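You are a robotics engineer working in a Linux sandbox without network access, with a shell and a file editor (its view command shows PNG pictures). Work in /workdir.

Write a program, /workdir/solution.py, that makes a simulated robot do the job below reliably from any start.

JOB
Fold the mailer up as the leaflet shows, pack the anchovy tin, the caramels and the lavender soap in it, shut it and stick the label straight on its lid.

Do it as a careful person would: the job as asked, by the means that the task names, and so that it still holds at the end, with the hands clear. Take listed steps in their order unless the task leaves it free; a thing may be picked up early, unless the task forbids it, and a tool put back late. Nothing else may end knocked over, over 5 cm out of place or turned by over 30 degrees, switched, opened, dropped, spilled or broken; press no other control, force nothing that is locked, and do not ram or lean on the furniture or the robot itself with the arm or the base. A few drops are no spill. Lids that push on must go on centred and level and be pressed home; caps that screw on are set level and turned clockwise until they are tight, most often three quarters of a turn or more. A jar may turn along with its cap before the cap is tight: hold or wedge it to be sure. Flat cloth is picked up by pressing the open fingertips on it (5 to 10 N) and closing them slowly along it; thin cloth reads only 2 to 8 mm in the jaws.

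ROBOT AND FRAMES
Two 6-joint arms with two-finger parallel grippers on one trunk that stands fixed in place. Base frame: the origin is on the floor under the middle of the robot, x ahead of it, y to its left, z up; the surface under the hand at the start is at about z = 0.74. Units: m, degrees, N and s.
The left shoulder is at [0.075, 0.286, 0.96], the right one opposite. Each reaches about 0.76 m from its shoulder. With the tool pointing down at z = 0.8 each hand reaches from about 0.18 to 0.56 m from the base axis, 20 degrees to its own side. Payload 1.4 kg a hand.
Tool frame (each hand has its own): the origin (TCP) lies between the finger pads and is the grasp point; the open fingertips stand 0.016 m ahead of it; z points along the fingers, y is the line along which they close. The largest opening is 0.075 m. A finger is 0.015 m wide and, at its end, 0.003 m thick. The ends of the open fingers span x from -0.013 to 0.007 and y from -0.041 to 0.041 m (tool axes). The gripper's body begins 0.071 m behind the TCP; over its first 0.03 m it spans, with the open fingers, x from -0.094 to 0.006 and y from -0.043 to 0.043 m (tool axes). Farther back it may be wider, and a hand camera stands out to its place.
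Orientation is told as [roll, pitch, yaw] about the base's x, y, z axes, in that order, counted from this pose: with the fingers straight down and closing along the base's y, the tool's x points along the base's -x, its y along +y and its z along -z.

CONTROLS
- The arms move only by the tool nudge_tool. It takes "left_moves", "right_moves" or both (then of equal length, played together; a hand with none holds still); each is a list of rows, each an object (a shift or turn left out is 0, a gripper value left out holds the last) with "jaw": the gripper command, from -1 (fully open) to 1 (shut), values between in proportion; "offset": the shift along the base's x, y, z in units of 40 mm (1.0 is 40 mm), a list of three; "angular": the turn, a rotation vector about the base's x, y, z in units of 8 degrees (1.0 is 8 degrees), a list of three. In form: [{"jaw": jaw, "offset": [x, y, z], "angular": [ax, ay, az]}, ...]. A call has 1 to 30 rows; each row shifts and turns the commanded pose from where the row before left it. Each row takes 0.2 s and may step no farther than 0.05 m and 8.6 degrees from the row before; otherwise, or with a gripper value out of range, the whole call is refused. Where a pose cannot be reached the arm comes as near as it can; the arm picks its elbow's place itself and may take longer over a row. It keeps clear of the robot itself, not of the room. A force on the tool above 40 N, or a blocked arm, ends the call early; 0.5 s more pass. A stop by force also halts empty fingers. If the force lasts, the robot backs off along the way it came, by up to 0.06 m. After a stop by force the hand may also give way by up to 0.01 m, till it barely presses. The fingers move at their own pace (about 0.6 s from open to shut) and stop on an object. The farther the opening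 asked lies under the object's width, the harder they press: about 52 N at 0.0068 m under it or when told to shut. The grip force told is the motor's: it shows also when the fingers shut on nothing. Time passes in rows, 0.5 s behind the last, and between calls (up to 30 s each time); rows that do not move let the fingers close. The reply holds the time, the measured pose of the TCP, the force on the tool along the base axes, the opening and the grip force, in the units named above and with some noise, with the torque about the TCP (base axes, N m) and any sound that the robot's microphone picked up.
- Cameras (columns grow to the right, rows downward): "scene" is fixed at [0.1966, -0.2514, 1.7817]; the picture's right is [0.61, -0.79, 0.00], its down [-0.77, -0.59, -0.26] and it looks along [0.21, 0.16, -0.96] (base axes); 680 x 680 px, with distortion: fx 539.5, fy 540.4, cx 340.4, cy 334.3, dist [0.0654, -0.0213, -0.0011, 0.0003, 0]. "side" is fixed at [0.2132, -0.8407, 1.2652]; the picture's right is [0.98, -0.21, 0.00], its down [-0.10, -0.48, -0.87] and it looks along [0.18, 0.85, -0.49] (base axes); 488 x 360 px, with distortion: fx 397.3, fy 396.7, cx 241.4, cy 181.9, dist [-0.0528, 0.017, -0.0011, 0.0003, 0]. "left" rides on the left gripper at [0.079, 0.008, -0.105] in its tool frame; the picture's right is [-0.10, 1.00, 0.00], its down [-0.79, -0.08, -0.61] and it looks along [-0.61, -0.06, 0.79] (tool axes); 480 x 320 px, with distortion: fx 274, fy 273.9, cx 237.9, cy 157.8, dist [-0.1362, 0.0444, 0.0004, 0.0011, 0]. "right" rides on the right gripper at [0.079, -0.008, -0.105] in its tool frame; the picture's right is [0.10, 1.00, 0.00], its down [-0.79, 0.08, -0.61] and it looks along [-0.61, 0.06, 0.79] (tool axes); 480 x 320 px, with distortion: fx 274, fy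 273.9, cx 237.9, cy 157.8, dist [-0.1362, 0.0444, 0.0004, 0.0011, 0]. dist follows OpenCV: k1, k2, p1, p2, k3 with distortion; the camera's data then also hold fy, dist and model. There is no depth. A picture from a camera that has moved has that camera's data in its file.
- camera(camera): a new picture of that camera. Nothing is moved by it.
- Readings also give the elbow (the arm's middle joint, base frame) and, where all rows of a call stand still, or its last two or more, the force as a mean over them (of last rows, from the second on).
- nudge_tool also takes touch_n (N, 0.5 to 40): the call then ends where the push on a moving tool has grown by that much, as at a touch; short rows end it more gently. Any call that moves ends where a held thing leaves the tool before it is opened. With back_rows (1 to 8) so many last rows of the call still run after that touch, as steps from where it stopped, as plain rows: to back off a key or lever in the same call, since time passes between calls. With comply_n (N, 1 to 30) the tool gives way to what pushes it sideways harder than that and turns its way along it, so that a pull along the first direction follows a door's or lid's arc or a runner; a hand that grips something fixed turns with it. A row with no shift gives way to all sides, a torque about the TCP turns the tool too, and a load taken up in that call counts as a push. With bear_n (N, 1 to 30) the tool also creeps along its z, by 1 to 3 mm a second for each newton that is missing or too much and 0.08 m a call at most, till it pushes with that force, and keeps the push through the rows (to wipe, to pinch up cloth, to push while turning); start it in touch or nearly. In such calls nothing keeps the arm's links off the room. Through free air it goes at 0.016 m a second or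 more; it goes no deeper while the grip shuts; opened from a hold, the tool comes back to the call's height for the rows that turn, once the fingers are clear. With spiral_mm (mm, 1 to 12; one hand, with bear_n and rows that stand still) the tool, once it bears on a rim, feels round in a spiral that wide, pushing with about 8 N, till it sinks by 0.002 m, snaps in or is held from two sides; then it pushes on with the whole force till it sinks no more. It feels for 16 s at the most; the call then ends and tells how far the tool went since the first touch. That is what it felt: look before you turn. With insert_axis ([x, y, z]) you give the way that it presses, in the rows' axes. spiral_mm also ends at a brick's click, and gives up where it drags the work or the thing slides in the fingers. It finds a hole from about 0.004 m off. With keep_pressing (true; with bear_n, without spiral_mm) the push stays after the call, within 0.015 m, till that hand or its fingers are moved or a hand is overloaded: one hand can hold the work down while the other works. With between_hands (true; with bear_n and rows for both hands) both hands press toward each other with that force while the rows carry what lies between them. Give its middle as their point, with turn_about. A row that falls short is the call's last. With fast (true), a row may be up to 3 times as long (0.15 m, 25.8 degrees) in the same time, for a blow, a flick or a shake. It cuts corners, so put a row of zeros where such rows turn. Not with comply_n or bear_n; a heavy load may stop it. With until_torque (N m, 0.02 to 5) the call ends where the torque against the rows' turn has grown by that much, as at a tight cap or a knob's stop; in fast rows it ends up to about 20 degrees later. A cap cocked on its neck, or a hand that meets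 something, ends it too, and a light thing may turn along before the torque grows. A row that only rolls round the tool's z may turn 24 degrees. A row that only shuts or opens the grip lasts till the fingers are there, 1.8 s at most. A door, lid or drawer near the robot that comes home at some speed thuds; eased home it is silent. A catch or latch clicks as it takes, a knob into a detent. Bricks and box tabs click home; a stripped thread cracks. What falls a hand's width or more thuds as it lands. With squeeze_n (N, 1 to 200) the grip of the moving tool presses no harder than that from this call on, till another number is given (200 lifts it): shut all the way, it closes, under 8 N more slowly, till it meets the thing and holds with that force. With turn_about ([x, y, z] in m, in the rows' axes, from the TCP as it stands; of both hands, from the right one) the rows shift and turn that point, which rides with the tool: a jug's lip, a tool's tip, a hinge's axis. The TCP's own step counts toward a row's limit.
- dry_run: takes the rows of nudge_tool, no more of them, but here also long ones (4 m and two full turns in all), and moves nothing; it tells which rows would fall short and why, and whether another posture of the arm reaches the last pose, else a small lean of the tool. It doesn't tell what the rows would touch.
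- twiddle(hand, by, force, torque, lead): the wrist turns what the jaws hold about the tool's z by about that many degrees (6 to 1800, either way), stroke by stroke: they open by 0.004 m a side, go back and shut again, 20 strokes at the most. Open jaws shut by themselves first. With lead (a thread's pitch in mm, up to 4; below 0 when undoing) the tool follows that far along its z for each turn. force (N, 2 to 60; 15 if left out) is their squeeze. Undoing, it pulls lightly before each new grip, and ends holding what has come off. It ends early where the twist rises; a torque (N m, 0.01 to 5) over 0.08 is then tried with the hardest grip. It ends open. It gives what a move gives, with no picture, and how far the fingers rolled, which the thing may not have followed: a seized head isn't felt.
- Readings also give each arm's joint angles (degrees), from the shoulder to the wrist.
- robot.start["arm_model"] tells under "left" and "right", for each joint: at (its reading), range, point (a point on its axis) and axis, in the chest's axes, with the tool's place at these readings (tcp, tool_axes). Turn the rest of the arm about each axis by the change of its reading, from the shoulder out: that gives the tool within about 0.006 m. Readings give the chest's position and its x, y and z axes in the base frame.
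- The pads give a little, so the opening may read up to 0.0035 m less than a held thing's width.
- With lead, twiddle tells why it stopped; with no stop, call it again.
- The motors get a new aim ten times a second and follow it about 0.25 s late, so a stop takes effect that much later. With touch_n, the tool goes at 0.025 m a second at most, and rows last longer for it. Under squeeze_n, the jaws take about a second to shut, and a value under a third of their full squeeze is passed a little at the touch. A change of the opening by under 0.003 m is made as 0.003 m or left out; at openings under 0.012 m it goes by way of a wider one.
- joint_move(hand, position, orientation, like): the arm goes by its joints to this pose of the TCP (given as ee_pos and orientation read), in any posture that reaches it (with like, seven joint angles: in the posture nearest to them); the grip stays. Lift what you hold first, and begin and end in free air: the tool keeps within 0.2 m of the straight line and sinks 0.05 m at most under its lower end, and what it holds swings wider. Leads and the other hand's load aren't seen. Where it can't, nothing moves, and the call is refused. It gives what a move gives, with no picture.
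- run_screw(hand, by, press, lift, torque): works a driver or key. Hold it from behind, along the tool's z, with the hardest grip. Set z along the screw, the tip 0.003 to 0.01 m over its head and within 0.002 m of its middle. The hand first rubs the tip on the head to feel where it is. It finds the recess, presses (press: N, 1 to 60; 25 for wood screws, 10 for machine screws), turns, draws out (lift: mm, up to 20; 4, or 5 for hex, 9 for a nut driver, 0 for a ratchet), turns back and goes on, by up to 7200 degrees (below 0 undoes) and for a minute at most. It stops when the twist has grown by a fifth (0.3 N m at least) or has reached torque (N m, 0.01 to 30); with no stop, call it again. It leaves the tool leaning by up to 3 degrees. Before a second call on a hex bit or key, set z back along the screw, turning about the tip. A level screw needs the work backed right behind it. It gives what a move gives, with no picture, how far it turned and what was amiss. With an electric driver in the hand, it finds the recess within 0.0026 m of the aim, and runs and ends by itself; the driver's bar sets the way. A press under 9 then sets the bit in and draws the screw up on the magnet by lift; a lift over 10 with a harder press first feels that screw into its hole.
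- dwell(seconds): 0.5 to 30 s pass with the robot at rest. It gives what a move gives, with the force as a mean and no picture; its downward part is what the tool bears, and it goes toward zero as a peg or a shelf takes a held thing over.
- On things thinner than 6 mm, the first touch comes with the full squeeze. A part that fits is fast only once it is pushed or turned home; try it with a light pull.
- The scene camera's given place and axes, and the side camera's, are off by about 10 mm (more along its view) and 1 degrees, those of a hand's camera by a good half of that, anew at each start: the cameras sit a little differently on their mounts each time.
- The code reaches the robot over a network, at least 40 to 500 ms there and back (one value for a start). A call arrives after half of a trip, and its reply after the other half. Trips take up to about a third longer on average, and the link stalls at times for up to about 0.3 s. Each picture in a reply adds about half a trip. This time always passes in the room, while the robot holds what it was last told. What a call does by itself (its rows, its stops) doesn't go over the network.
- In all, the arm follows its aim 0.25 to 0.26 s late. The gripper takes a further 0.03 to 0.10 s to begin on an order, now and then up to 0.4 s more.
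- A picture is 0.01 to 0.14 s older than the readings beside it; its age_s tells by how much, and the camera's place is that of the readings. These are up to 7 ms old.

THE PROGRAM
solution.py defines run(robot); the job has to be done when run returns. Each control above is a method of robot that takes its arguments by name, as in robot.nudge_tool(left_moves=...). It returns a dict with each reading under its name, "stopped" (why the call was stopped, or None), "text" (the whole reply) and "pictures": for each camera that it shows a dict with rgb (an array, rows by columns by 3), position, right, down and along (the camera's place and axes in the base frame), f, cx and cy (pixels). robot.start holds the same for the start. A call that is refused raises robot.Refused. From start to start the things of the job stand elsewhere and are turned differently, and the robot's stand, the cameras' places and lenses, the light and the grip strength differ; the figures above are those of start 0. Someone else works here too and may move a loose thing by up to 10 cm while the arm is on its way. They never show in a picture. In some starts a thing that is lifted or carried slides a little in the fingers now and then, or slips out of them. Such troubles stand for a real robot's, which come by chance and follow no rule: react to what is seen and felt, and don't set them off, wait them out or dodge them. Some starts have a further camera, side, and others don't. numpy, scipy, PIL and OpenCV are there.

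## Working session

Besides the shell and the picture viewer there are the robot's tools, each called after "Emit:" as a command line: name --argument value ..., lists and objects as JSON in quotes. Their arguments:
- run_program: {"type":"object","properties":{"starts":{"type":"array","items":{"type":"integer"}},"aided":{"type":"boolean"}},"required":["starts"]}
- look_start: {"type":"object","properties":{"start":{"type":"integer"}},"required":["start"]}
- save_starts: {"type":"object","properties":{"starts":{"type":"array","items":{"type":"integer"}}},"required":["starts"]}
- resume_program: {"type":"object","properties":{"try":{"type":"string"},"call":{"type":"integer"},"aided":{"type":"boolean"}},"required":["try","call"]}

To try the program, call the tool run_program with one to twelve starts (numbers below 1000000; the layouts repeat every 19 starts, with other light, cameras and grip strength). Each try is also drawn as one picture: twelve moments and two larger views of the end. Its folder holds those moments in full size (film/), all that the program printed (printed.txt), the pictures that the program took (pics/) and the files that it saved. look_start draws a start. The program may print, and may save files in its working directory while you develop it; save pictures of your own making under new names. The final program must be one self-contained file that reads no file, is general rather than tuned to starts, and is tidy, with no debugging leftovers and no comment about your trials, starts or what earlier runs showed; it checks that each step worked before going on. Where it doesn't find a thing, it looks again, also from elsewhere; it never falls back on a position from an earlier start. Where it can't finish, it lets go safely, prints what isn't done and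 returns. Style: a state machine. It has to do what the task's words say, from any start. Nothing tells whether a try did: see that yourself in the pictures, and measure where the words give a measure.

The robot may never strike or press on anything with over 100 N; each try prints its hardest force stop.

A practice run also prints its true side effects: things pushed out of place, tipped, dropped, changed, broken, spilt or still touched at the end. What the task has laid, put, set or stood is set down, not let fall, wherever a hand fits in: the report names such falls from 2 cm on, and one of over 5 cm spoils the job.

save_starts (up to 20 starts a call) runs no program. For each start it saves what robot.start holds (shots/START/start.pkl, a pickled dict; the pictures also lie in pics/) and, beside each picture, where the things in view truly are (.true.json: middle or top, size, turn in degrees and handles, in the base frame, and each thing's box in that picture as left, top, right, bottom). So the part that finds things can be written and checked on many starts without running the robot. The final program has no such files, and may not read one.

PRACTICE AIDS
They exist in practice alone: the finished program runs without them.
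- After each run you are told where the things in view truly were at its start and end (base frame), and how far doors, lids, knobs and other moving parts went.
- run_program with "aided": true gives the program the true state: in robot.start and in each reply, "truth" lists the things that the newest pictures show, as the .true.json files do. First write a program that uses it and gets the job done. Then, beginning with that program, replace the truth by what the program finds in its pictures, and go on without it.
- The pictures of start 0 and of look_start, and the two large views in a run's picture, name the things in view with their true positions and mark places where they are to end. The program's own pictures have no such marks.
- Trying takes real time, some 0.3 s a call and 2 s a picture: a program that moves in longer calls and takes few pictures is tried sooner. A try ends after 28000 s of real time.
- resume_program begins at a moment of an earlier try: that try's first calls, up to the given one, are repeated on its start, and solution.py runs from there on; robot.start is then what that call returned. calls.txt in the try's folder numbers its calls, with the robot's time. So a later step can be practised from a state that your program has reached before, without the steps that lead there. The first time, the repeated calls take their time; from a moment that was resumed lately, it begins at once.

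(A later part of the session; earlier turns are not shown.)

```bash
cd /workdir; cat src/h_plan.py src/z_job.py
```

```text
# ---------------------------------------------------------------- making room

COARSE = BALLS[(RADII >= 0.025) | (BALLS[:, 0] == 3) & (BALLS[:, 3] > 0.005) | (BALLS[:, 3] == -0.086) & (abs(BALLS[:, 2]) > 0.02)
               | (BALLS[:, 1] == -0.1)]
PIVOT = np.array([0.04, 0.0, 0.0])  # the middle of the blank
HOME = on_table(0, 0, 0)
AMPLE, LEAST = 0.022, 0.006


def thinned(points, step=0.012):
    return np.unique(np.round(points / step), axis=0) * step


def apart(poses, pose):
    """How far poses on the table are from one; a turn counts by how far it takes a point 0.15 m out."""
    return np.hypot(length(poses[..., :3, 3] - pose[:3, 3]), 0.15 * length(poses[..., :3, 0] - pose[:3, 0]))


class Puppet:
    """An arm in a rehearsal: it is always where it is told to be."""

    goal, contact, opening, force, push = HOME, TIP, 0.0, np.zeros(3), np.zeros(3)
    pose = property(lambda self: self.goal)
    tip = property(lambda self: place(self.goal, TIP))


class Rehearsal(Hands):
    """Stands in for the hands, and notes where they and the card would go."""

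    def __init__(self, worker):
        self.worker, self.arms = worker, {h: Puppet() for h in HANDS}
        self.stops, self.pairs, self.card = {}, [], np.zeros((0, 3))

    def call(self, *_, **__):
        pass

    settle = call

    def grip(self, hand, jaw, **_):
        self[hand].opening = 0.075 * (1 - np.mean(jaw)) / 2

    def follow(self, paths, jaws=None, rest=0, pushes=None, **_):
        for hand, path in paths.items():
            arm, jaw, push = self[hand], (jaws or {}).get(hand), (pushes or {}).get(hand)
            if jaw is not None:
                self.grip(hand, jaw)
            stops = zip(path, np.broadcast_to(0.0 if push is None else push, (len(path), 3)))
            for arm.goal, push in list(stops)[::-5][::-1]:
                self.stops.setdefault(hand, []).append((arm.goal, place(arm.goal, arm.contact), push, arm.opening))
        if len(self.stops) == 2:
            self.pairs.append([len(self.stops[h]) - 1 for h in HANDS])
        self.card, self.heard = thinned(np.vstack([self.card, place(HOME, self.worker.outline())])), "click"


class Understudy(Closer):
    """Goes through a step without moving or looking, with the mailer at the origin."""

    box = HOME

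    def __init__(self, worker):
        self.hands, self.sight = Rehearsal(self), SimpleNamespace(root=worker.sight.root)
        self.angles, self.square, self.locked = dict(worker.angles), set(worker.square), set(worker.locked)
        self.folds, self.loads = {}, {}

    def check(self, *_):
        pass

    expect = take_views = check

    def approach(self, hand, local, height, jaw=None):
        self.follow({hand: [local]}, {hand: jaw})

    reach = approach

    def pack(self, name):
        for height in (0.0, 0.1):
            self.approach(GOODS[name]["hand"], self.bed(name) @ shifted(GRASP, height * UP), height, jaws_at(0.05))

    def huddle(self):
        self.pack([*GOODS][-1])

    def stick_label(self, tilt, lean):
        self.lay_label(lean)
        self.dab_label()


class Planner(Closer):
    """Finds a place at which the arms have room for the next steps, and slides the mailer there."""

    def rehearsals(self, steps):
        """For each step in turn, a rehearsal of each of its ways."""
        worker = self
        for step in steps:
            doubles = [Understudy(worker) for _ in step.ways]
            for worker, way in zip(doubles, step.ways):
                getattr(worker, step.moves)(*way)
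            yield [double.hands for double in doubles]

    def card_room(self, points):
        """How far the card keeps from the robot and from the things that are to stay where they are."""
        return np.min([off_robot(self.hands["right"], points)] + [slab.distance(points) for slab in self.solids(*GOODS)], 0).min(-1)

    def margins(self, rehearsal, stations):
        """The least room that a rehearsed step has with the mailer at each station."""
        if len(stations) > 150:
            return np.concatenate([self.margins(rehearsal, part) for part in np.array_split(stations, len(stations) // 100 + 1)])
        shifts, radii, ordered = stations @ inverse(HOME), COARSE[:, 4], {}
        rooms = [self.card_room(place(shifts, rehearsal.card))]
        rooms += [stations[:, :3, 3] @ normal - offset - 0.03 for normal, offset in self.edges]
        for hand, stops in rehearsal.stops.items():
            arm, (poses, points, pushes, openings) = self.hands[hand], map(np.array, zip(*stops))
            q, points, pushes = arm.posture(shifts[:, None] @ poses), place(shifts, points), pushes @ np.swapaxes(shifts[:, :3, :3], 1, 2)
            _, origins, axes = arm.chain(q)
            led = q - arm.errors[:6] + (np.cross(axes, points[..., None, :] - origins) * pushes[..., None, :]).sum(-1) / STIFFNESS
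            balls, ordered[hand] = balls_at(arm, q, openings, COARSE), balls_at(arm, led, openings, COARSE)
            rooms += [np.minimum(arm.slack(q) + 0.004, (arm.room(led) + 4) * 0.003).min(1),
                      (np.minimum(off_robot(arm, ordered[hand]) + 0.004, off_robot(arm, balls) - 0.008) - radii).min((1, 2))]
            rooms += [(slab.distance(balls) - radii).min((1, 2)) for slab in self.solids(*GOODS)]
            rooms += [np.where(pushes[..., 2] < -0.9, points @ normal - offset + 0.01, 1).min(1) for normal, offset in self.edges]
        if rehearsal.pairs:
            near, (left, right) = COARSE[:, 0] < 2, (ordered[h][:, list(stops)] for h, stops in zip(HANDS, zip(*rehearsal.pairs)))
            rooms += [between(one[:, :, near], radii[near], other, radii).min(1) + 0.002 for one, other in ((left, right), (right, left))]
        return np.min(rooms, 0)

    def best_station(self, steps):
        """Where to do the next steps, and which of them: a lack of room is weighed against sliding the mailer once more."""
        def lacks(stations, count):
            rooms = np.array([np.max([self.margins(way, stations) for way in ways], 0) for ways in rehearsals[:count]])
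            return (np.maximum(AMPLE - rooms, 0) / 0.014) ** 2 + 0.5 * apart(stations, on_table(0.38, 0, 0))

        rehearsals = list(self.rehearsals(steps))
        places = [(x, y, yaw) for x in np.arange(0.3, 0.49, 0.02) for y in np.arange(-0.09, 0.25, 0.03) for yaw in range(-24, 49, 8)]
        stations = np.array([self.box] + [on_table(*p) for p in places])
        ahead, stays = np.zeros(len(stations)), 0
        for lack in lacks(stations, len(steps))[::-1]:
            stays = 1 + stays * (ahead <= ahead.min() + 1)
            ahead = lack + np.minimum(ahead, ahead.min() + 1)
        far = apart(stations, self.box)
        best = (ahead + 2 * far + (far > 1e-4)).argmin()
        near = stations[:1] if best == 0 else np.array([on_table(*np.add(places[best - 1], (x, y, yaw))) for x in np.linspace(-0.01, 0.01, 5)
                                                        for y in np.linspace(-0.02, 0.02, 5) for yaw in (-4, 0, 4)])
        self.trace(f"station for {stays[best]} steps")
        return near[lacks(near, stays[best]).sum(0).argmin()], steps[:stays[best]]

    def way_to(self, station):
        """Poses of the mailer, close together, that lead to a station: by way of a place where it has room to turn."""
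        first, last = (np.r_[place(T, PIVOT)[:2], heading(T)] for T in (self.box, station))
        outline, ways = thinned(self.outline()), []
        for swing in {wrap(last[2] - first[2]), (last[2] - first[2]) % 360, (last[2] - first[2]) % -360}:
            end = np.r_[last[:2], first[2] + swing]
            ways += [[first, end]] + [[first, np.r_[spot, first[2]], np.r_[spot, end[2]], end]
                                      for spot in [first[:2], last[:2], *plane(0.3, 0.5, -0.08, 0.21, 0, 0.04).reshape(-1, 3)[:, :2]]]

        def poses(way):
            stops = [stop for a, b in zip(way, way[1:])
                     for stop in np.linspace(a, b, int(np.ceil(length((b - a) * [1, 1, 0.0035]) / 0.02)) + 1)[1:]]
            return np.array([on_table(*stop) @ frame(-PIVOT) for stop in [first] + stops])

        def worth(path):
            room = np.min([self.card_room(place(path, outline))] + [place(path, PIVOT) @ n - offset - 0.06 for n, offset in self.edges], 0)
            return np.minimum(room - min(room[0] - 0.002, room[-1] - 0.002, AMPLE), 0).sum() - 0.0005 * len(path)

        return max(map(poses, ways), key=worth)

    def room_after(self, hand, shift, poses):
        """The room that a hand has at these poses after a shift that both hands make."""
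        router = Router(self.hands, hand, self.solids(*GOODS), 0.0)
        router.other = place(shift, router.other)
        return router.room(shift @ poses)

    def spots(self, hand, to):
        """Local spots, the best first, on which fingertips can press to slide the mailer to a pose."""
        s = SIDE[hand]
        if self.stowed:
            return [[-0.005, s * 0.06, LID_TOP]] * ("lid" in self.square)
        if max(self.angles["front"], self.angles["back"]) > 25:
            return [[-0.005, s * (0.14 if self.angles[hand + " outer"] < 15 else 0.035), CARD]]
        middle, swing = place(self.box, [0.03, 0, CARD]), wrap(heading(to) - heading(self.box))
        nearer = [0.38, 0.0, middle[2]] - (middle + place(to, [0.03, 0, CARD])) / 2
        between = inverse(self.box) @ frame(middle + nearer * min(1, 0.045 / length(nearer)), rz(-swing / 2))
        blank = [Slab(np.eye(4), outline, CARD) for *_, outline in PANELS.values()]

        def firm(spot):
            off_card = np.min([slab.distance(spot + np.c_[rectangle(0.02, 0.02), [0] * 4]) for slab in blank], 0).max()
            return off_card < 0.002 and all(place(T, spot) @ normal > offset + 0.02 for normal, offset in self.edges for T in (self.box, to))

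        *far, near = place(between, np.outer([0.145, 0.125, 0.105, 0.08], s * LEFT))
        return [*filter(firm, far), near]

    def handhold(self, hand, to):
        """The local pose in which a hand presses on the mailer to slide it to a pose, and the point of the tool that presses."""
        holds = [(self.on_side(hand, -0.005, twist, lean), FLANK, 0.008) for lean in (43, 32, 22) for twist in (14, 28, 0, 42, -14)
                 if hand in self.locked and "lid" not in self.square]
        holds += [(tip_at(spot, sided(hand, yaw, ahead, leftward)), TIP, 0.003 if holds else 0.015) for spot in self.spots(hand, to)
                  for leftward in (-25, -38, -15) for ahead in (10, 25, -5) for yaw in (0, 30, -30, -60, 60, -90)]
        poses, points, enough = zip(*holds)
        rooms = self.router(hand, SHUT).room(self.box @ frame(0.012 * UP) @ poses), self.room_after(hand, to @ inverse(self.box), self.box @ poses)
        best = np.min([*rooms, enough], 0).argmax()
        self.trace(f"hold {hand[0]} {best} of {len(holds)} {poses[best][:3, 3] * 1e3} room {rooms[0][best] * 1e3:.0f} {rooms[1][best] * 1e3:.0f}")
        return poses[best], points[best]

    def slide(self, path):
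        """Press on the mailer with both hands and take it along some poses.

        Fingertips slip on it, so go on till it is seen to be at the last, as far as the arms have room.
        """
        holds, start, end = {}, self.box, path[-1]
        for hand in sorted(HANDS, key=lambda h: -SIDE[h] * self.hands[h].tip[1]):
            pose, self.hands[hand].contact = holds[hand] = self.handhold(hand, end)
            self.travel(hand, start @ shifted(pose, 0.015 * UP), 0.05 + pose[2, 3], SHUT)
        self.look(cameras=["scene", *HANDS])
        if apart(start, self.box) > 0.012:
            raise Moved("the mailer has moved")
        self.follow({h: line(shifted(pose, 0.015 * UP), pose, 0.005) for h, (pose, _) in holds.items()}, pushes=dict.fromkeys(HANDS, -4 * UP), rest=2)
        left = np.inf
        for _ in range(4):
            shifts = np.array([moved(A, gap(B, A) * k) for A, B in zip([self.box, *path], path) for k in (0.33, 0.67, 1)]) @ inverse(self.box)
            rooms = np.array([min(self.room_after(h, shift, self.hands[h].goal[None])[0] for h in HANDS) for shift in shifts])
            shifts = shifts[np.logical_and.accumulate(rooms > min(rooms[0] - 0.004, 0.002) if left == np.inf else rooms > 0.002)]
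            if len(shifts) < 2:
                break
            self.take_along(HANDS, shifts)
            self.sight.suppose("mailer", moved(self.box, gap(shifts[-1] @ self.box, self.box) * 0.8))
            if not self.look(0.012, cameras=[c for c in self.sight.cameras if c not in HANDS]) or not 0.0035 < apart(self.box, end) < left - 0.001:
                break
            path, left = [moved(self.box, gap(end, self.box) / 2), end], apart(self.box, end)
        self.lift_off(HANDS)
        self.expect(self.look(0.006), "the mailer can't be seen")

    def low_points(self, rehearsal, station):
        """Where the card and the hands come near the table in a rehearsed step."""
        shift, points = station @ inverse(HOME), [place(station @ inverse(HOME), rehearsal.card)]
        for hand, stops in rehearsal.stops.items():
            poses, _, _, openings = map(np.array, zip(*stops))
            balls = balls_at(self.hands[hand], self.hands[hand].posture(shift @ poses), openings)
            points += [(balls + RADII[:, None] * way).reshape(-1, 3) for way in np.vstack([np.eye(3), -np.eye(3)])]
        points = np.vstack(points)
        return thinned(points[points[:, 2] < TABLE + 0.03], 0.008)

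    def clear(self, now, later):
        """Move the goods that lie at some points, to where they won't be in the way later either."""
        for name in GOODS:
            if name in self.sight.heights and not self.inside(name) and self.solid(name).distance(now).min() < 0.012:
                self.trace(f"clearing {name}")
                self.clear_away(name, np.vstack([now, later()]))
                self.park(GOODS[name]["hand"])

    def arrange(self, steps, enough):
        """Make room for the first of the steps, unless it has enough. Gives the way to do it that has the most."""
        def busy():
            return np.vstack([self.low_points(max(ways, key=lambda way: min(AMPLE, self.margins(way, station[None])[0])), station)
                              for ways in self.rehearsals(covered) if ways[0].pairs])

        def rooms():
            return np.minimum([self.margins(way, self.box[None])[0] for way in ways], AMPLE)

        ways, station, covered = next(self.rehearsals(steps)), self.box, steps
        self.trace(f"rooms {rooms() * 1e3}")
        if rooms().max() < enough:
            station, covered = self.best_station(steps)
        if apart(station, self.box) > 0.001:
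            path = self.way_to(station)
            self.trace(f"to {station[:2, 3] * 1e3} {heading(station):.0f} in {len(path)}")
            self.clear(place(path, thinned(self.outline())).reshape(-1, 3), busy)
            for _ in range(len(path) // 2 + 2):
                path = path[apart(path[:-1], self.box).argmin():]
                self.slide(np.array_split(path[1:], (len(path) + 4) // 6)[0])
                if apart(station, self.box) < (0.012 if rooms().max() > LEAST + 0.004 else 0.004):
                    break
            for hand in HANDS:
                self.park(hand)
            self.trace(f"rooms {rooms() * 1e3}")
        best = rooms().argmax()
        if ways[best].pairs:
            self.clear(self.low_points(ways[best], self.box), busy)
        return steps[0].ways[best]


# ---------------------------------------------------------------- the job

# A step: whether it is done, its moves, the choices of arguments for them, and how far creases may be folded afterwards.
Step = namedtuple("Step", "name done moves ways ranges")
ATTEMPTS, MISHAPS = 5, 30
# For each kind of crease: its first and its greatest fold, the angle to which it should spring back, and the least that will do.
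FOLDS = {"back": (156, 162, 90, 74), "front": (158, 164, 90, 74), "ear": (142, 158, 86, 66), "wing": (155, 165, 92, 74),
         "tuck": (105, 125, 55, 38)}


class Job(Planner):
    """The state machine. Each state is a method that gives the next state."""

    def __init__(self, hands):
        super().__init__(hands)
        self.step, self.way, self.attempts, self.mishaps, self.surveyed = None, None, Counter(), 0, False

    def further(self, crease):
        """How far to fold a crease for it to spring back as it should."""
        first, most, aim, _ = FOLDS[crease.split()[-1]]
        last = self.folds.get(crease, 0.0)
        return first if last < first else min(last + max(aim - self.angles[crease], 0.0) / 0.55, most)

    def stays(self, crease, short):
        """Whether a crease is no more than so many degrees short of its angle, or will do and can't be folded farther."""
        _, most, aim, least = FOLDS[crease.split()[-1]]
        return self.angles[crease] > (least if self.folds.get(crease, 0.0) >= most else aim - short)

    def agenda(self):
        """The steps in their order."""
        a, further, stays, sides = self.angles, self.further, self.stays, ("right", "left")
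        begun = bool(self.locked) or max(a[c] for c in CREASES if "ear" in c) > 30
        back = {("back",): (20, 116), ("lid",): (-16, 24), **{(h + " wing",): (-8, 32) for h in HANDS},
                **{(h + " back ear",): (-24, 12) for h in HANDS}}
        steps = [Step("crease the front and back walls", min(a["front"], a["back"]) > 24, "crease_walls", [(h,) for h in sides],
                      {("back",): (0, 72), ("front",): (0, 72)}),
                 Step("raise the back wall", a["back"] > 43, "overfold_back", [(h, 105) for h in HANDS], back),
                 Step("stand the back wall up", begun or stays("back", 5), "overfold_back", [(h, further("back")) for h in HANDS], back),
                 Step("stand the front wall up", begun or stays("front", 5), "overfold_front", [(h, further("front")) for h in sides],
                      {("front",): (20, 116), **{(h + " front ear",): (-24, 12) for h in HANDS}})]
        for hand, end in (("right", "front"), ("left", "front"), ("right", "back"), ("left", "back")):
            ear = f"{hand} {end} ear"
            steps.append(Step(f"fold the {ear} in", a[hand + " outer"] > 35 or stays(ear, 11), "fold_ear",
                              [(hand, end, further(ear))], {(ear,): (-20, 120)}))
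        for hand in sides:
            bends = {(hand + " outer",): (0, 96), (hand + " top", hand + " inner"): (0, 30)}
            steps.append(Step(f"raise the {hand} side", a[hand + " outer"] > 35, "raise_side", [(hand,)], bends))
            steps.append(Step(f"roll the {hand} side in", hand in self.locked, "roll_side", [(hand, twist) for twist in (8, 15)],
                              {(hand + " outer",): (0, 96), (hand + " top",): (0, 92), (hand + " inner",): (0, 116),
                               ("front",): (68, 96), ("back",): (68, 96),
                               **{(f"{OTHER[hand]} {end} ear",): (40, 108) for end in ("front", "back")}}))
        steps += [Step(f"pack the {name}", name in self.stowed, "pack", [(name,)], {}) for name in GOODS]
        steps.append(Step("draw the goods off the walls", self.huddled, "huddle", [()], {}))
        for hand in sides:
            wing = hand + " wing"
            steps.append(Step(f"fold the {wing} in", a["lid"] > 60 or stays(wing, 11), "fold_wing", [(hand, further(wing))],
                              {("lid",): (-20, 28), (wing,): (0, 120)}))
        steps.append(Step("crease the tuck flap", a["lid"] > 60 or stays("tuck", 10), "crease_tuck", [(further("tuck"),)],
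                          {("lid",): (-20, 28), ("tuck",): (0, 100)}))
        steps.append(Step("shut the lid", "lid" in self.square, "shut_lid", [(110,)], {("lid",): (0, 96)}))
        steps.append(Step("stick the label on", self.labelled, "stick_label", [self.label_grip()], {}))
        return steps

    def withdraw(self, hand):
        """Ease any push, let go of the card, and draw back; a load stays in the jaws."""
        arm = self.hands[hand]
        if hand in self.loads and self.hands.carrying and not self.holding(self.carried):
            self.release(hand, 0.075)
        self.hands.ease(hand)
        if hand not in self.loads and arm.opening > 0.0015:
            self.hands.grip(hand, jaws_at(min(arm.opening + 0.02, 0.075)), squeeze_n=200)
        arm.contact, router = TIP, self.router(hand)
        if arm.tip[2] < TABLE + 0.14:
            ways = [shifted(arm.goal, 0.07 * unit(way)) for way in (-arm.goal[:3, 2], UP - arm.goal[:3, 2], UP, arm.points[0] - arm.tip)]
            self.hands.go(hand, max(ways, key=lambda T: router.room(line(arm.goal, T, 0.01)).sum()), step=0.012)

    def put_back(self, hand):
        """Set what a hand still holds down where it came from."""
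        if self.hands.carrying:
            self.put(self.carried, self.origin, 0.095)
        else:
            self.travel(hand, self.at_feeder(*self.pinch)[3], 0.16)
            self.release(hand, 0.03)

    # ------------------------------------------------------------ states

    def surveying(self):
        self.survey()
        self.surveyed = True
        return "choosing"

    def choosing(self):
        self.step = next((step for step in self.agenda() if not step.done), None)
        if self.step is None:
            return "finishing"
        self.attempts[self.step.name] += 1
        return "arranging" if self.attempts[self.step.name] <= ATTEMPTS else "finishing"

    def arranging(self):
        enough = LEAST * max(1, self.attempts[self.step.name]) if self.way else np.inf
        self.way = self.arrange([step for step in self.agenda() if not step.done], enough)
        return "working"

    def working(self):
        self.trace(f"== {self.step.name} {self.way}")
        getattr(self, self.step.moves)(*self.way)
        return "checking"

    def checking(self):
        for hand in HANDS:
            self.park(hand)
        self.expect(self.check(self.step.ranges, 0.005), "the mailer can't be seen")
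        if self.step.moves == "roll_side" and self.attempts[self.step.name] > 1 and self.angles[self.way[0] + " outer"] > 82:
            self.lock(self.way[0])
        if self.step.moves == "shut_lid" and "lid" in self.square:
            self.check_lid()
        return "choosing"

    def recovering(self):
        """Get the hands clear, and find out how things stand."""
        self.mishaps += 1
        if self.mishaps > MISHAPS:
            return "finishing"
        if not self.surveyed:
            return "surveying"
        for move in (self.withdraw, self.park):
            for hand in sorted(HANDS, key=lambda h: h == self.holder):
                with suppress(Trouble):
                    move(hand)
        if not self.reassess(self.step.ranges):
            self.seek(["mailer"])
        loose = [name for name in GOODS if name not in self.stowed and not (self.hands.carrying and name == self.carried)]
        lost = [thing for thing in ["feeder"] * (not self.peeled) + loose if not self.locate(thing, 0.003)]
        if lost:
            self.seek(lost)
        return "choosing"

    def finishing(self):
        for hand in HANDS:
            with suppress(Trouble, self.hands.robot.Refused):
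                if hand in self.loads:
                    self.put_back(hand)
                self.rise(hand, 0.1)
                self.park(hand) if self.surveyed else self.stand_aside(hand)
        left = [step.name for step in self.agenda() if not step.done] if self.surveyed else ["find the things"]
        print("Not done: " + "; ".join(left) if left else "The mailer is folded, packed, shut and labelled.")

    def advance(self, state):
        """Go through one state. Gives the next, or None at the end."""
        try:
            return getattr(self, state)()
        except (Trouble, self.hands.robot.Refused) as trouble:
            print(f"While {state}: {trouble}")
            if isinstance(trouble, Moved) and self.step:
                self.attempts[self.step.name] -= 0.75
            return "recovering"


def run(robot):
    job, state = Job(Hands(robot)), "surveying"
    while state:
        state = job.advance(state)
```

```bash
cd /workdir; cat src/d_base.py src/g_lid.py
```

```text
# ---------------------------------------------------------------- looking and getting about

AHEAD, LEFT = np.array([1.0, 0.0, 0.0]), np.array([0.0, 1.0, 0.0])
SPINE = np.array([0.007, 0.0, 0.016])  # the end of the fingers' straight edge
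AREAS = {"mailer": (0.18, 0.62, -0.3, 0.38), "feeder": (0.25, 0.8, -0.65, 0.2), "leaflet": (0.5, 0.95, -0.4, 0.5),
         **{name: (0.15, 0.8, -0.62, 0.68) for name in GOODS}}
YAWS = {"mailer": np.arange(0, 360, 6), "feeder": np.arange(-70, 71, 10), "leaflet": np.arange(-32, 33, 4),
        **{name: np.arange(0, 180, 15) for name in GOODS}}


class Moved(Trouble):
    """A thing is no longer where the hand set out for."""


def jaws_at(opening):
    return 1 - 2 * opening / 0.075


def sided(hand, yaw, ahead, leftward):
    """Tool axes as given for work on the left side, mirrored for the right."""
    return aim(SIDE[hand] * yaw, ahead, SIDE[hand] * leftward)


def agreement(marks, name):
    """How many marks of a thing or a panel the pictures should show, and the share of them that they do."""
    agreed = [ok for *owners, ok in marks if name in owners]
    return len(agreed), sum(agreed) / max(len(agreed), 1)


class Worker:
    """Looks at the things and moves the hands among them. Poses called local are in the mailer's frame."""

    def __init__(self, hands):
        self.hands, self.sight = hands, Sight(hands)
        self.angles, self.square = dict.fromkeys(CREASES, 0.0), set()
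        self.loads, self.edges, self.views, self.marks = {}, [], [], []

    @property
    def box(self):
        return self.sight.pose("mailer")

    def expect(self, condition, otherwise):
        if not condition:
            raise Trouble(otherwise)

    def trace(self, text, hand=None, tip=TIP):
        pass

    # ------------------------------------------------------------ looking

    def take_views(self, cameras=None):
        """New pictures; a hand that presses on something is bent, and takes none."""
        self.views = [self.sight.view(c) for c in cameras or self.sight.cameras if c not in HANDS or length(self.hands[c].push) < 5]

    def tell_creases(self):
        self.sight.state[STATE["creases"]] = np.radians([self.angles[c] for c in CREASES])

    def fit(self, things, slack):
        """Fit to the newest pictures; slack holds the creases that are in more doubt than usual."""
        self.tell_creases()
        return self.sight.fit(self.views, things, [0.5 if c in self.square else slack.get(c, 2.0 if self.angles[c] else 0.7) for c in CREASES])

    def search(self, thing, near=False):
        """Search the newest pictures for a thing: near its last place, or all over."""
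        area, yaws, height = AREAS.get(thing), YAWS.get(thing), TABLE
        if near:
            x, y, height = self.sight.pose(thing)[:3, 3]
            area = (x - 0.14, x + 0.14, y - 0.14, y + 0.14)
            yaws = heading(self.sight.pose(thing)) + np.arange(-60, 61, 6) if thing in ("mailer", "label") else yaws
        self.tell_creases()
        pose, match = self.sight.find(self.views, thing, area, yaws, height)
        self.trace(f"search {thing} {match:.2f}")
        return pose if match > (0.2 if thing == "leaflet" else 0.45) else None

    def locate(self, thing, stirred=0.0, slack={}, anywhere=False):
        """Measure a thing in the newest pictures, where it may have shifted by so much.

        Gives the share of its edges that agree, or 0 if it wasn't seen.
        """
        sight, tries = self.sight, []
        for searching in (False, True):
            kept, known = (sight.state.copy(), sight.doubt.copy(), dict(sight.heights)), thing in sight.heights
            pose = self.search(thing, known and not anywhere) if searching else sight.pose(thing) if known else None
            if pose is not None:
                shift = 0.012 if searching else stirred
                sight.suppose(thing, pose, shift, shift * (300 if thing == "mailer" else 700))
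                state, doubt, marks = self.fit([thing], slack)
                count, share = agreement(marks, thing)
                self.trace(f"locate {thing} {count} {share:.2f}")
                if count >= 8:
                    tries.append((share - 0.1 * searching, pose, state, doubt, marks))
            sight.state, sight.doubt, sight.heights = kept
            if tries and tries[-1][0] > 0.72:
                break
        share, pose, state, doubt, self.marks = max(tries, key=lambda t: t[0], default=(0,) * 5)
        if share < 0.45:
            return 0.0
        sight.heights[thing] = pose[2, 3]
        sight.accept(state, doubt)
        if thing == "mailer":
            for crease, angle in zip(CREASES, np.degrees(state[STATE["creases"]])):
                if crease not in self.square and (self.angles[crease] or crease in slack):
                    self.angles[crease] = angle
        return share

    def look(self, stirred=0.003, slack={}, cameras=None):
        """Look at the mailer. Tells whether it was seen."""
        self.take_views(cameras)
        return self.locate("mailer", stirred, slack)

    def measure(self, creases, low, high):
        """Find in the newest pictures how far some creases, which bend alike, are folded."""
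        self.tell_creases()
        step, expected = 4.0 / len(creases), self.angles[creases[0]]
        angles = np.arange(low, high + 1.0, step) + 1e-3
        moving = "floor" if creases[0] == self.sight.root else creases[0]
        best = angles[(self.sight.scan(self.views, creases, angles, step, moving) - 0.04 * abs(angles - expected)).argmax()]
        new, old = self.sight.scan(self.views, creases, [best, expected], step, "floor")
        self.trace(f"scan {creases[0]} {expected:.0f} {best:.0f} {new - old:.0f}")
        if new - old > 0.05 * abs(best - expected):
            self.angles.update(dict.fromkeys(creases, best))

    def check(self, ranges, stirred=0.003):
        """Look at the mailer after work on some creases; ranges tells for each group how far it may be folded now."""
        self.take_views()
        return self.assess(ranges, stirred)

    def assess(self, ranges, stirred):
        """Measure the creases that were worked on, and any other whose panel isn't where it should be."""
        ranges = {group: span for group, span in ranges.items() if group[0] not in self.square}
        worked = [crease for group in ranges for crease in group]
        seen = self.locate("mailer", stirred, dict.fromkeys(worked, 6.0))
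        for group, span in ranges.items():
            self.measure(group, *span)
        seen = self.locate("mailer", 0.001 if seen else stirred, dict.fromkeys(worked, 2.5))
        counts = {c: agreement(self.marks, c) for c in CREASES if seen and c not in worked and c not in self.square
                  and not ("ear" in c and self.angles[c.split()[0] + " outer"] > 35)}
        strays = [crease for crease, (count, share) in counts.items() if count >= 10 and share < 0.45]
        for crease in strays:
            self.measure((crease,), -20 * ("ear" in crease), 116)
        return self.locate("mailer", 0.001, dict.fromkeys(strays, 2.5)) if strays else seen

    def reassess(self, ranges):
        """Look at the mailer after a mishap: till its sides are up, it may lie on its floor or on its back."""
        sight, outcomes = self.sight, []
        self.take_views()
        for root in ("floor", "back") if 3 < max(self.angles["back"], 90 * (("back",) in ranges)) else ("floor",):
            kept = sight.state.copy(), sight.doubt.copy(), dict(self.angles)
            sight.root = root
            outcomes.append((self.assess(ranges, 0.008) + 0.03 * (root == "floor"), root, sight.state, sight.doubt, self.angles))
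            sight.state, sight.doubt, self.angles = kept
            if outcomes[0][0] > 0.85:
                break
        share, sight.root, state, doubt, self.angles = max(outcomes, key=lambda outcome: outcome[0])
        sight.accept(state, doubt)
        return share > 0.4

    # ------------------------------------------------------------ getting about

    def solid(self, thing):
        """A slab that covers a thing other than the mailer."""
        pose = self.sight.pose(thing)
        if thing == "feeder":
            return Slab(pose, np.vstack([FEEDER, LABEL]), FEEDER_TOP + 0.002)
        if thing == "leaflet":
            return Slab(pose @ LEAFLET @ frame(-0.05 * UP), rectangle(0.3, 0.425) + [0.148, 0], 0.05)
        return Slab(pose, rectangle(*GOODS[thing]["size"][:2]), GOODS[thing]["size"][2])

    def solids(self, *but):
        return [self.solid(thing) for thing in self.sight.heights if thing not in ("mailer", "label") + but]

    def panels(self):
        """The local pose of each panel."""
        poses = folded(self.angles)
        return {name: inverse(poses[self.sight.root]) @ poses[name] for name in PANELS}

    def outline(self):
        """Local points along the edges of the panels."""
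        panels = self.panels()
        return np.vstack([place(panels[p.name], np.vstack([p.corners, p.marks[1::3, :3]])) for p in PARTS if p.thing == "mailer"])

    def router(self, hand, jaw=None, but=()):
        opening = self.hands[hand].opening if jaw is None else 0.075 * (1 - jaw) / 2
        raised = [Slab(self.box @ T, PANELS[name][3], CARD) for name, T in self.panels().items() if abs(T[2, 2] - 1) + abs(T[2, 3]) > 0.003]
        return Router(self.hands, hand, raised + self.solids(*but), opening, self.loads.get(hand))

    def rise(self, hand, height):
        """Lift a hand to a height: straight up, or where its arm is stretched, toward the shoulder."""
        arm = self.hands[hand]
        lift, inward = TABLE + height - place(arm.goal, TIP)[2], unit((arm.points[0] - arm.goal[:3, 3]) * [1, 1, 0])
        if lift > 0.002:
            ends = [shifted(arm.goal, lift * (UP + share * inward)) for share in (0, 0.3, 0.7)]
            self.hands.go(hand, max(ends, key=lambda T: min(arm.slack(arm.posture(T)), 0.0)))

    def travel(self, hand, pose, height, jaw=None):
        """To a pose, by way of a height over the table."""
        self.rise(hand, min(height, 0.1))
        self.hands.anchor(hand)
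        router, fall = self.router(hand, jaw), max(0.0, TABLE + height - place(pose, TIP)[2])
        ways = [way * fall * share for share in (1, 0.5) for way in (UP, UP / 2 + pose[:3, 2] / min(2 * pose[2, 2], -1), pose[:3, 2] / min(pose[2, 2], -0.5))]
        above = max((shifted(pose, way) for way in ways), key=lambda T: min(0.012, router.room(line(pose, T, 0.02)).min()))
        self.trace(f"room {hand[0]} {router.room(line(pose, above, 0.02) + [pose]).min() * 1e3:.0f}")
        self.hands.go(hand, *router.route(above), pose, jaw=jaw, rest=1, free=True)

    def reach(self, hand, local, height, jaw=None):
        self.travel(hand, self.box @ local, height, jaw)

    def approach(self, hand, local, height, jaw=None):
        """Travel to a local pose, and make sure there that the mailer has stayed."""
        aimed = self.box @ local
        self.reach(hand, local, height, jaw)
        seen = self.look(cameras=["scene", *HANDS]) or self.look(0.01)
        if not seen or length((self.box @ local - aimed)[:3, 3]) > 0.012:
            raise Moved("the mailer has moved")
        if length(gap(self.box @ local, self.hands[hand].goal)[:3]) > 0.0015:
            self.go(hand, local, step=0.004, rest=1, free=True)

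    def park(self, hand):
        """Wait beside the mailer, with the camera on it."""
        x, y = self.box[:2, 3]
        pose = tip_at([max(x - 0.07, 0.29), y + SIDE[hand] * 0.25, TABLE + 0.16], sided(hand, -25, 8, -14))
        if length(gap(pose, self.hands[hand].goal)) > 0.04:
            self.travel(hand, pose, 0.12)

    def go(self, hand, *poses, push=None, **options):
        """Straight lines through local poses, with a local push."""
        self.hands.go(hand, *[self.box @ T for T in poses], push=None if push is None else self.box[:3, :3] @ push, **options)

    def follow(self, paths, jaws=None, pushes={}, **options):
        """Paths of local poses, with local pushes."""
        self.hands.follow({h: [self.box @ T for T in path] for h, path in paths.items()}, jaws,
                          pushes={h: np.asarray(p) @ self.box[:3, :3].T for h, p in pushes.items()}, **options)

    def press(self, hand, push, rows=3):
        self.hands.press(hand, self.box[:3, :3] @ push, rows)

    def take_along(self, hands, shifts):
        """Move a thing on which these hands press over the table, by a stack of ever greater shifts."""
        arms = {h: self.hands[h] for h in hands}
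        paths = {h: shifts @ tip_at(place(arm.pose, arm.contact), arm.goal[:3, :3], arm.contact) for h, arm in arms.items()}
        drags = {h: 2 * unit(np.gradient(place(paths[h], arm.contact), axis=0) + 1e-9) for h, arm in arms.items()}
        self.hands.follow(paths, pushes={h: drags[h] - 4 * UP for h in arms}, rest=2)
        for _ in range(3):
            lags = [(place(arm.goal, arm.contact) - place(arm.pose, arm.contact)) * [1, 1, 0] for arm in arms.values()]
            self.trace(f"lags {np.array(lags)[:, :2].ravel() * 1e3}")
            if max(map(length, lags)) < 0.003:
                break
            for arm, lag in zip(arms.values(), lags):
                arm.push = 2 * lag / max(length(lag), 0.004) - 4 * UP
            self.hands.send({h: [arm.correct()] * 3 for h, arm in arms.items()})

    def lift_off(self, hands):
        arms = {h: self.hands[h] for h in hands}
        self.hands.follow({h: [arm.goal] * 2 for h, arm in arms.items()}, pushes=dict.fromkeys(arms, -3 * UP))
        self.hands.follow({h: line(arm.goal, shifted(arm.goal, 0.025 * UP), 0.008) for h, arm in arms.items()})
        for arm in arms.values():
            arm.contact = TIP

    # ------------------------------------------------------------ the survey

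    def stand_aside(self, hand, x=0.28, y=0.5):
        pose = tip_at([x, SIDE[hand] * y, TABLE + 0.23], sided(hand, 0, 0, 0))
        self.hands.anchor(hand)
        jaw = None if hand in self.loads else OPEN
        self.hands.go(hand, *self.router(hand, jaw).route(pose), jaw=jaw, rest=1, free=True)

    def calibrate(self, hand):
        """Look at the blank from many sides, which tells the errors of the arm and of its camera."""
        views, mount = [], self.sight.view(hand).mount
        for swing in ((0, 0, 0), (-40, 22, 5), (-95, 8, -12), (-55, -6, -38), (0, 25, -20), (35, 8, -48), (85, 0, -35), (50, -10, -15)):
            R, router = sided(hand, *swing), self.router(hand, OPEN)
            ray = R @ unit([-0.42, 0, 1])
            target = place(self.box, [0.05, 0, 0])
            poses = [tip_at(target + shift - far * ray, R, mount[:3, 3]) for far in (0.3, 0.35)
                     for shift in np.array([(x, SIDE[hand] * y, 0) for y in (0, 0.06, 0.12) for x in (0, -0.05, 0.05, -0.1)])]
            poses = [T for T, room in zip(poses, router.room(poses)) if room > 0.025 and place(T, TIP)[2] > TABLE + 0.115]
            if poses:
                self.hands.go(hand, *router.route(poses[0]), rest=1, free=True)
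                self.look(cameras=[hand], stirred=0.0001)
                views += self.views
        self.expect(len(views) > 3, f"the {hand} hand can't look at the blank")
        self.sight.find_fingertips(hand, views)

    def seek(self, things):
        """Find things, from one place after another till all are found."""
        for x, y in ((0.28, 0.5), (0.26, 0.34), (0.24, 0.57), (0.37, 0.24)):
            for hand in sorted(HANDS, key=lambda h: -SIDE[h] * self.hands[h].tip[1]):
                self.stand_aside(hand, x, y)
            self.take_views()
            self.edges = max(self.edges, self.sight.table_edges(self.views[0]), key=len)
            if "leaflet" in things and self.search("leaflet") is not None:
                self.sight.suppose("leaflet", self.search("leaflet"))
            things = [t for t in things if not (t in self.sight.heights if t == "leaflet" else self.locate(t, 0.004, anywhere=True))]
            if not things:
                return
        self.expect(things == ["leaflet"], f"not found: {', '.join(things)}")

    def survey(self):
        self.hands.limber()
        self.seek(["mailer"])
        for hand in HANDS:
            self.calibrate(hand)
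            self.stand_aside(hand)
        self.seek(["mailer", "feeder", "leaflet", *GOODS])


# ---------------------------------------------------------------- the lid and the label

LID_TOP = 0.0657
SHUT_LID = {"lid": 91.2, "tuck": 88.0, "left wing": 92.0, "right wing": 92.0}
LABEL_PLACE = frame([0.0, -0.02, LID_TOP])  # as the leaflet shows it from above


def across(tilt, lean=30.0):
    """Axes of the right tool with its jaws across the lid's edge."""
    return aim(0, tilt, 0) @ DOWN @ aim(90, 0, lean)


class Closer(Packer):
    """The moves that shut the mailer and label it."""

    peeled = labelled = False

    def fold_wing(self, hand, fold):
        s, wing, helper = SIDE[hand], hand + " wing", OTHER[hand]
        swings = [(48, -6, -32), (46, -2, -31), (40, 39, -30)]

        def station(a):
            lid = self.angles["lid"] + np.interp(a, [0, 18, 45, 90, 155], [0, 11, 8, 2, -5])
            T = folded({**self.angles, wing: a, "lid": lid})[wing]
            R = sided(hand, *[np.interp(a, [0, 75, 155], k) for k in zip(*swings)])
            return tip_at(place(T, [0.176, s * 0.129, -0.005]), R), T[:3, 2], np.zeros(3)

        self.hold_side(helper, 14, -0.015)
        self.approach(hand, shifted(station(self.angles[wing] - 18)[0], [0, 0.04 * s, 0.01]), 0.12, SHUT)
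        self.go(hand, station(self.angles[wing] - 18)[0], step=0.012, rest=1, free=True)
        self.hands.settle(hand)
        force = self.swing(hand, wing, fold, station, 2.0, most=4.5, step=10, gain=100)
        self.set_crease(hand, wing, station, min(force, 1.5))
        self.leave(hand, -0.012 * station(self.angles[wing])[1], 0.06)
        self.let_go(helper)

    def crease_tuck(self, fold):
        """Pinch the tuck flap and turn it forward about its crease, while the lid is bent back."""
        def pinched(lid, tuck, depth=0.25):
            T = folded({**self.angles, "lid": lid, "tuck": tuck})["tuck"]
            return tip_at(place(T, [depth, 0.0, CARD / 2]), across(self.angles["back"] - 90 + lid + tuck, 34))

        def bend(*stops):
            for last, stop in zip(stops, stops[1:]):
                marks = np.linspace(last, stop, 7)[1:]
                self.angles.update(lid=stop[0], tuck=stop[1])
                self.follow({"right": [pinched(*m[:2]) for m in marks]}, pushes={"right": [m[2] * AHEAD for m in marks]})
                self.trace(f"bent {stop}", "right")

        self.hold_side("left", 14, -0.015)
        self.approach("right", shifted(pinched(self.angles["lid"], self.angles["tuck"], 0.257), -0.1 * LEFT), 0.15, jaws_at(0.04))
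        lid, tuck = self.angles["lid"], self.angles["tuck"]
        self.go("right", pinched(lid, tuck), step=0.012, rest=1, free=True)
        self.hands.settle("right")
        self.hands.grip("right", SHUT, squeeze_n=30)
        self.trace(f"pinched {self.hands['right'].opening}", "right")
        bend((lid, tuck, 0), *[stop for stop in ((-3, 28, 2.2), (-10, 66, 3.0)) if stop[1] > tuck + 10], (-22, fold, 3.4))
        self.hands.call("dwell", seconds=8)
        self.folds["tuck"] = fold
        bend((-22, fold, 3.4), (-8, 78, 1.2), (2, 58, -0.5))
        self.hands.grip("right", jaws_at(0.03), squeeze_n=200)
        self.go("right", pinched(0, 58, 0.305), step=0.015)
        self.let_go("left")

    def shut_lid(self, tuck):
        """Lead the open right fingertips, one on the tuck flap and one behind the lid.

        The flap is bent no farther than it takes to get it in: its spring holds the lid shut.
        """
        # For each stop: the angles of the lid and the flap; how far (mm) from their crease the one tip lies on the
        # flap, and the other down the lid and off it; and the push (N) down the lid and into it.
        stops = [[0, 44, 38, -26, 16, 0, 0], [2, 63, 36, -14, 16, 1.2, 0], [6, 80, 35, -2, 14, 2.8, -0.3], [9, 96, 34, 12, 7, 3.7, -0.5],
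                 [12, tuck - 8, 34, 22, 0, 4, -0.3], [30, tuck - 6, 34, 24, 0, 3.6, 2.0], [45, tuck - 5, 34, 26, 0, 2.8, 2.2],
                 [56, tuck, 34, 27, 0, 2.5, 2.2], [69, tuck, 33, 27, 0, 2, 2.4], [73, 75, 27, 26, 0, 0.5, 3],
                 [81, 25, 22, 25, 0, 0, 3.5], [91, -8, 22, 24, 0, 0, 7]]

        def station(stop):
            panels = folded({**self.angles, "lid": stop[0], "tuck": stop[1]})
            lead = place(panels["tuck"], [0.2368 + stop[2] / 1000, 0.015, 0])
            trail = place(panels["lid"], [0.2368 - stop[3] / 1000, 0.015, -stop[4] / 1000])
            R = across(np.degrees(np.arctan2(trail[2] - lead[2], trail[0] - lead[0])))
            return tip_at((lead + trail) / 2, R), jaws_at(length(lead - trail)), panels["lid"][:3, :3] @ [-stop[5], 0, stop[6]]

        if self.angles["lid"] > 70:
            stops[:-2] = [[60, *stops[-2][1:5], 0, 0]]
        elif self.angles["lid"] > 20:
            stops = [[max(stop[0], self.angles["lid"]), *stop[1:]] for stop in stops]
        first, jaw, _ = station(stops[0])
        self.approach("right", first, 0.205, jaw)
        self.hands.settle("right")
        for last, stop in zip(stops, stops[1:]):
            poses, jaws, pushes = zip(*[station(k) for k in np.linspace(last, stop, 5)[1:]])
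            self.angles.update(lid=stop[0], tuck=max(stop[1], 90))
            self.follow({"right": poses}, {"right": jaws}, {"right": pushes}, squeeze_n=20)
            self.trace(f"forked {stop[:5]} {self.hands['right'].opening}", "right")
        for force in (7, 13, 19):
            self.press("right", -force * UP, 4)
            proud = self.hands["right"].tip[2] - place(self.hands["right"].goal, TIP)[2]
            self.trace(f"pressed {force}", "right")
            if proud < 0.006:
                self.hands.call("dwell", seconds=15)
                self.square |= set(SHUT_LID)
                self.angles.update(SHUT_LID)
                break
        self.let_go("right", 0.05)

    def check_lid(self):
        """The pictures don't tell a shut lid from one that is nearly shut, but they do show one that has sprung open."""
        self.measure(("lid",), 0, 96)
        if self.angles["lid"] < 70:
            self.square -= set(SHUT_LID)
        else:
            self.angles.update(SHUT_LID)

    def at_feeder(self, tilt, lean):
        """Poses before the free end of the label, on the way to it, on it, and as it comes off."""
        return [self.sight.pose("feeder") @ tip_at([x, 0, z], across(tilt + more, lean))
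                for x, z, more in ((-0.075, 0.078, 0), (-0.06, 0.076, 0), (-0.032, 0.073, 0), (-0.034, 0.095, 0), (-0.03, 0.125, 0), (-0.03, 0.165, 5))]

    def label_grip(self):
        """The tilt and the lean with which the right hand has room at the feeder."""
        if not self.peeled:
            router = Router(self.hands, "right", self.solids("feeder", *GOODS), 0.03)
            self.pinch = max(((tilt, lean) for tilt in (50, 45, 56, 40, 35) for lean in (-15, -30, 0, -45, 15)),
                             key=lambda way: min(0.015, router.room(self.at_feeder(*way)).min()))
        return self.pinch

    def peel_label(self, tilt, lean):
        """Pinch the free end of the label and draw it off the feeder."""
        aimed = self.at_feeder(tilt, lean)[0]
        self.travel("right", aimed, 0.11, jaws_at(0.03))
        self.take_views(["right", "scene"])
        seen, poses = self.locate("feeder", 0.001), self.at_feeder(tilt, lean)
        if not seen or length((poses[0] - aimed)[:3, 3]) > 0.012:
            raise Moved("the label feeder has moved")
        self.hands.go("right", *poses[1:3], step=0.006, rest=1, free=True)
        self.hands.settle("right")
        self.hands.grip("right", SHUT, squeeze_n=20)
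        self.trace(f"pinched {self.hands['right'].opening}", "right")
        self.hands.go("right", *poses[3:], step=0.005, rest=1)
        self.take_views()
        left = agreement(self.fit(["feeder"], {})[2], "feeder")[1]
        self.trace(f"peeled {left}", "right")
        self.expect(left < 0.5, "the label has stayed on the feeder")
        self.peeled = True
        self.loads["right"] = place(inverse(tip_at([0, 0, 0], across(90, lean))), [[x, y, 0] for x in (0.03, 0.07) for y in (-0.04, 0.04)])

    def lay_label(self, lean):
        """Set the far edge of the label on the lid, and lower the rest about it."""
        def arc(a):
            return LABEL_PLACE @ tip_at([0.041 - 0.073 * np.cos(np.radians(a)), 0, 0.073 * np.sin(np.radians(a))], across(55, lean))

        self.approach("right", shifted(arc(42), 0.025 * UP), 0.16)
        self.go("right", shifted(arc(42), 0.008 * UP), step=0.008, rest=1, free=True)
        self.hands.settle("right")
        self.follow({"right": [arc(a) for a in np.linspace(42, 22, 8)]}, rest=1)
        self.follow({"right": [arc(a) for a in np.linspace(22, 3, 8)]}, pushes={"right": -1.5 * UP}, rest=1)
        self.loads.pop("right", None)
        self.go("right", shifted(arc(3), [0.004, 0, 0.006]), step=0.002, jaw=jaws_at(0.014), squeeze_n=200, rest=2)
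        self.go("right", shifted(arc(3), [-0.012, 0, 0.008]), step=0.002, rest=2)
        self.go("right", shifted(arc(3), [-0.035, 0, 0.012]), step=0.003, rest=2)

    def dab_label(self, where=LABEL_PLACE):
        """Press the label on all over with the open fingertips, from its far edge to its near one."""
        def at(x, z):
            return where @ tip_at([x, 0, z], aim(0, 12, 0), SPINE)

        self.approach("right", at(0.036, 0.03), 0.11, jaws_at(0.022))
        for opening in (0.022, 0.066):
            self.go("right", at(0.036, 0.012), jaw=jaws_at(opening), rest=2)
            for x in np.linspace(0.039, -0.041, 8):
                self.follow({"right": [at(x, z) for z in (0.008, 0.003, 0, 0, 0, 0, 0.002, 0.008)]},
                            pushes={"right": [-force * UP for force in (0, 0, 3, 8, 8, 8, 0, 0)]})
        self.go("right", at(-0.041, 0.055))

    def find_label(self):
        """The local pose of the label, if it lies on the lid."""
        self.look(0.006)
        self.sight.suppose("label", self.box @ shifted(LABEL_PLACE, 0.001 * UP))
        where = inverse(self.box) @ self.sight.pose("label") if self.locate("label", 0.004) else None
        del self.sight.heights["label"]
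        return where if where is not None and length(where[:2, 3]) < 0.06 else None

    def stick_label(self, tilt, lean):
        if not self.peeled:
            self.peel_label(tilt, lean)
        where = None if "right" in self.loads else self.find_label()
        if where is None:
            self.lay_label(lean)
            self.go("right", LABEL_PLACE @ tip_at([-0.06, 0, 0.06], across(30, lean)), rest=1, free=True)
            where = self.find_label()
        self.dab_label(LABEL_PLACE if where is None else frame([*where[:2, 3], LID_TOP], rz(wrap(heading(where), 90))))
        self.park("right")
        self.expect(self.find_label() is not None, "the label isn't on the lid")
        self.labelled = True
```

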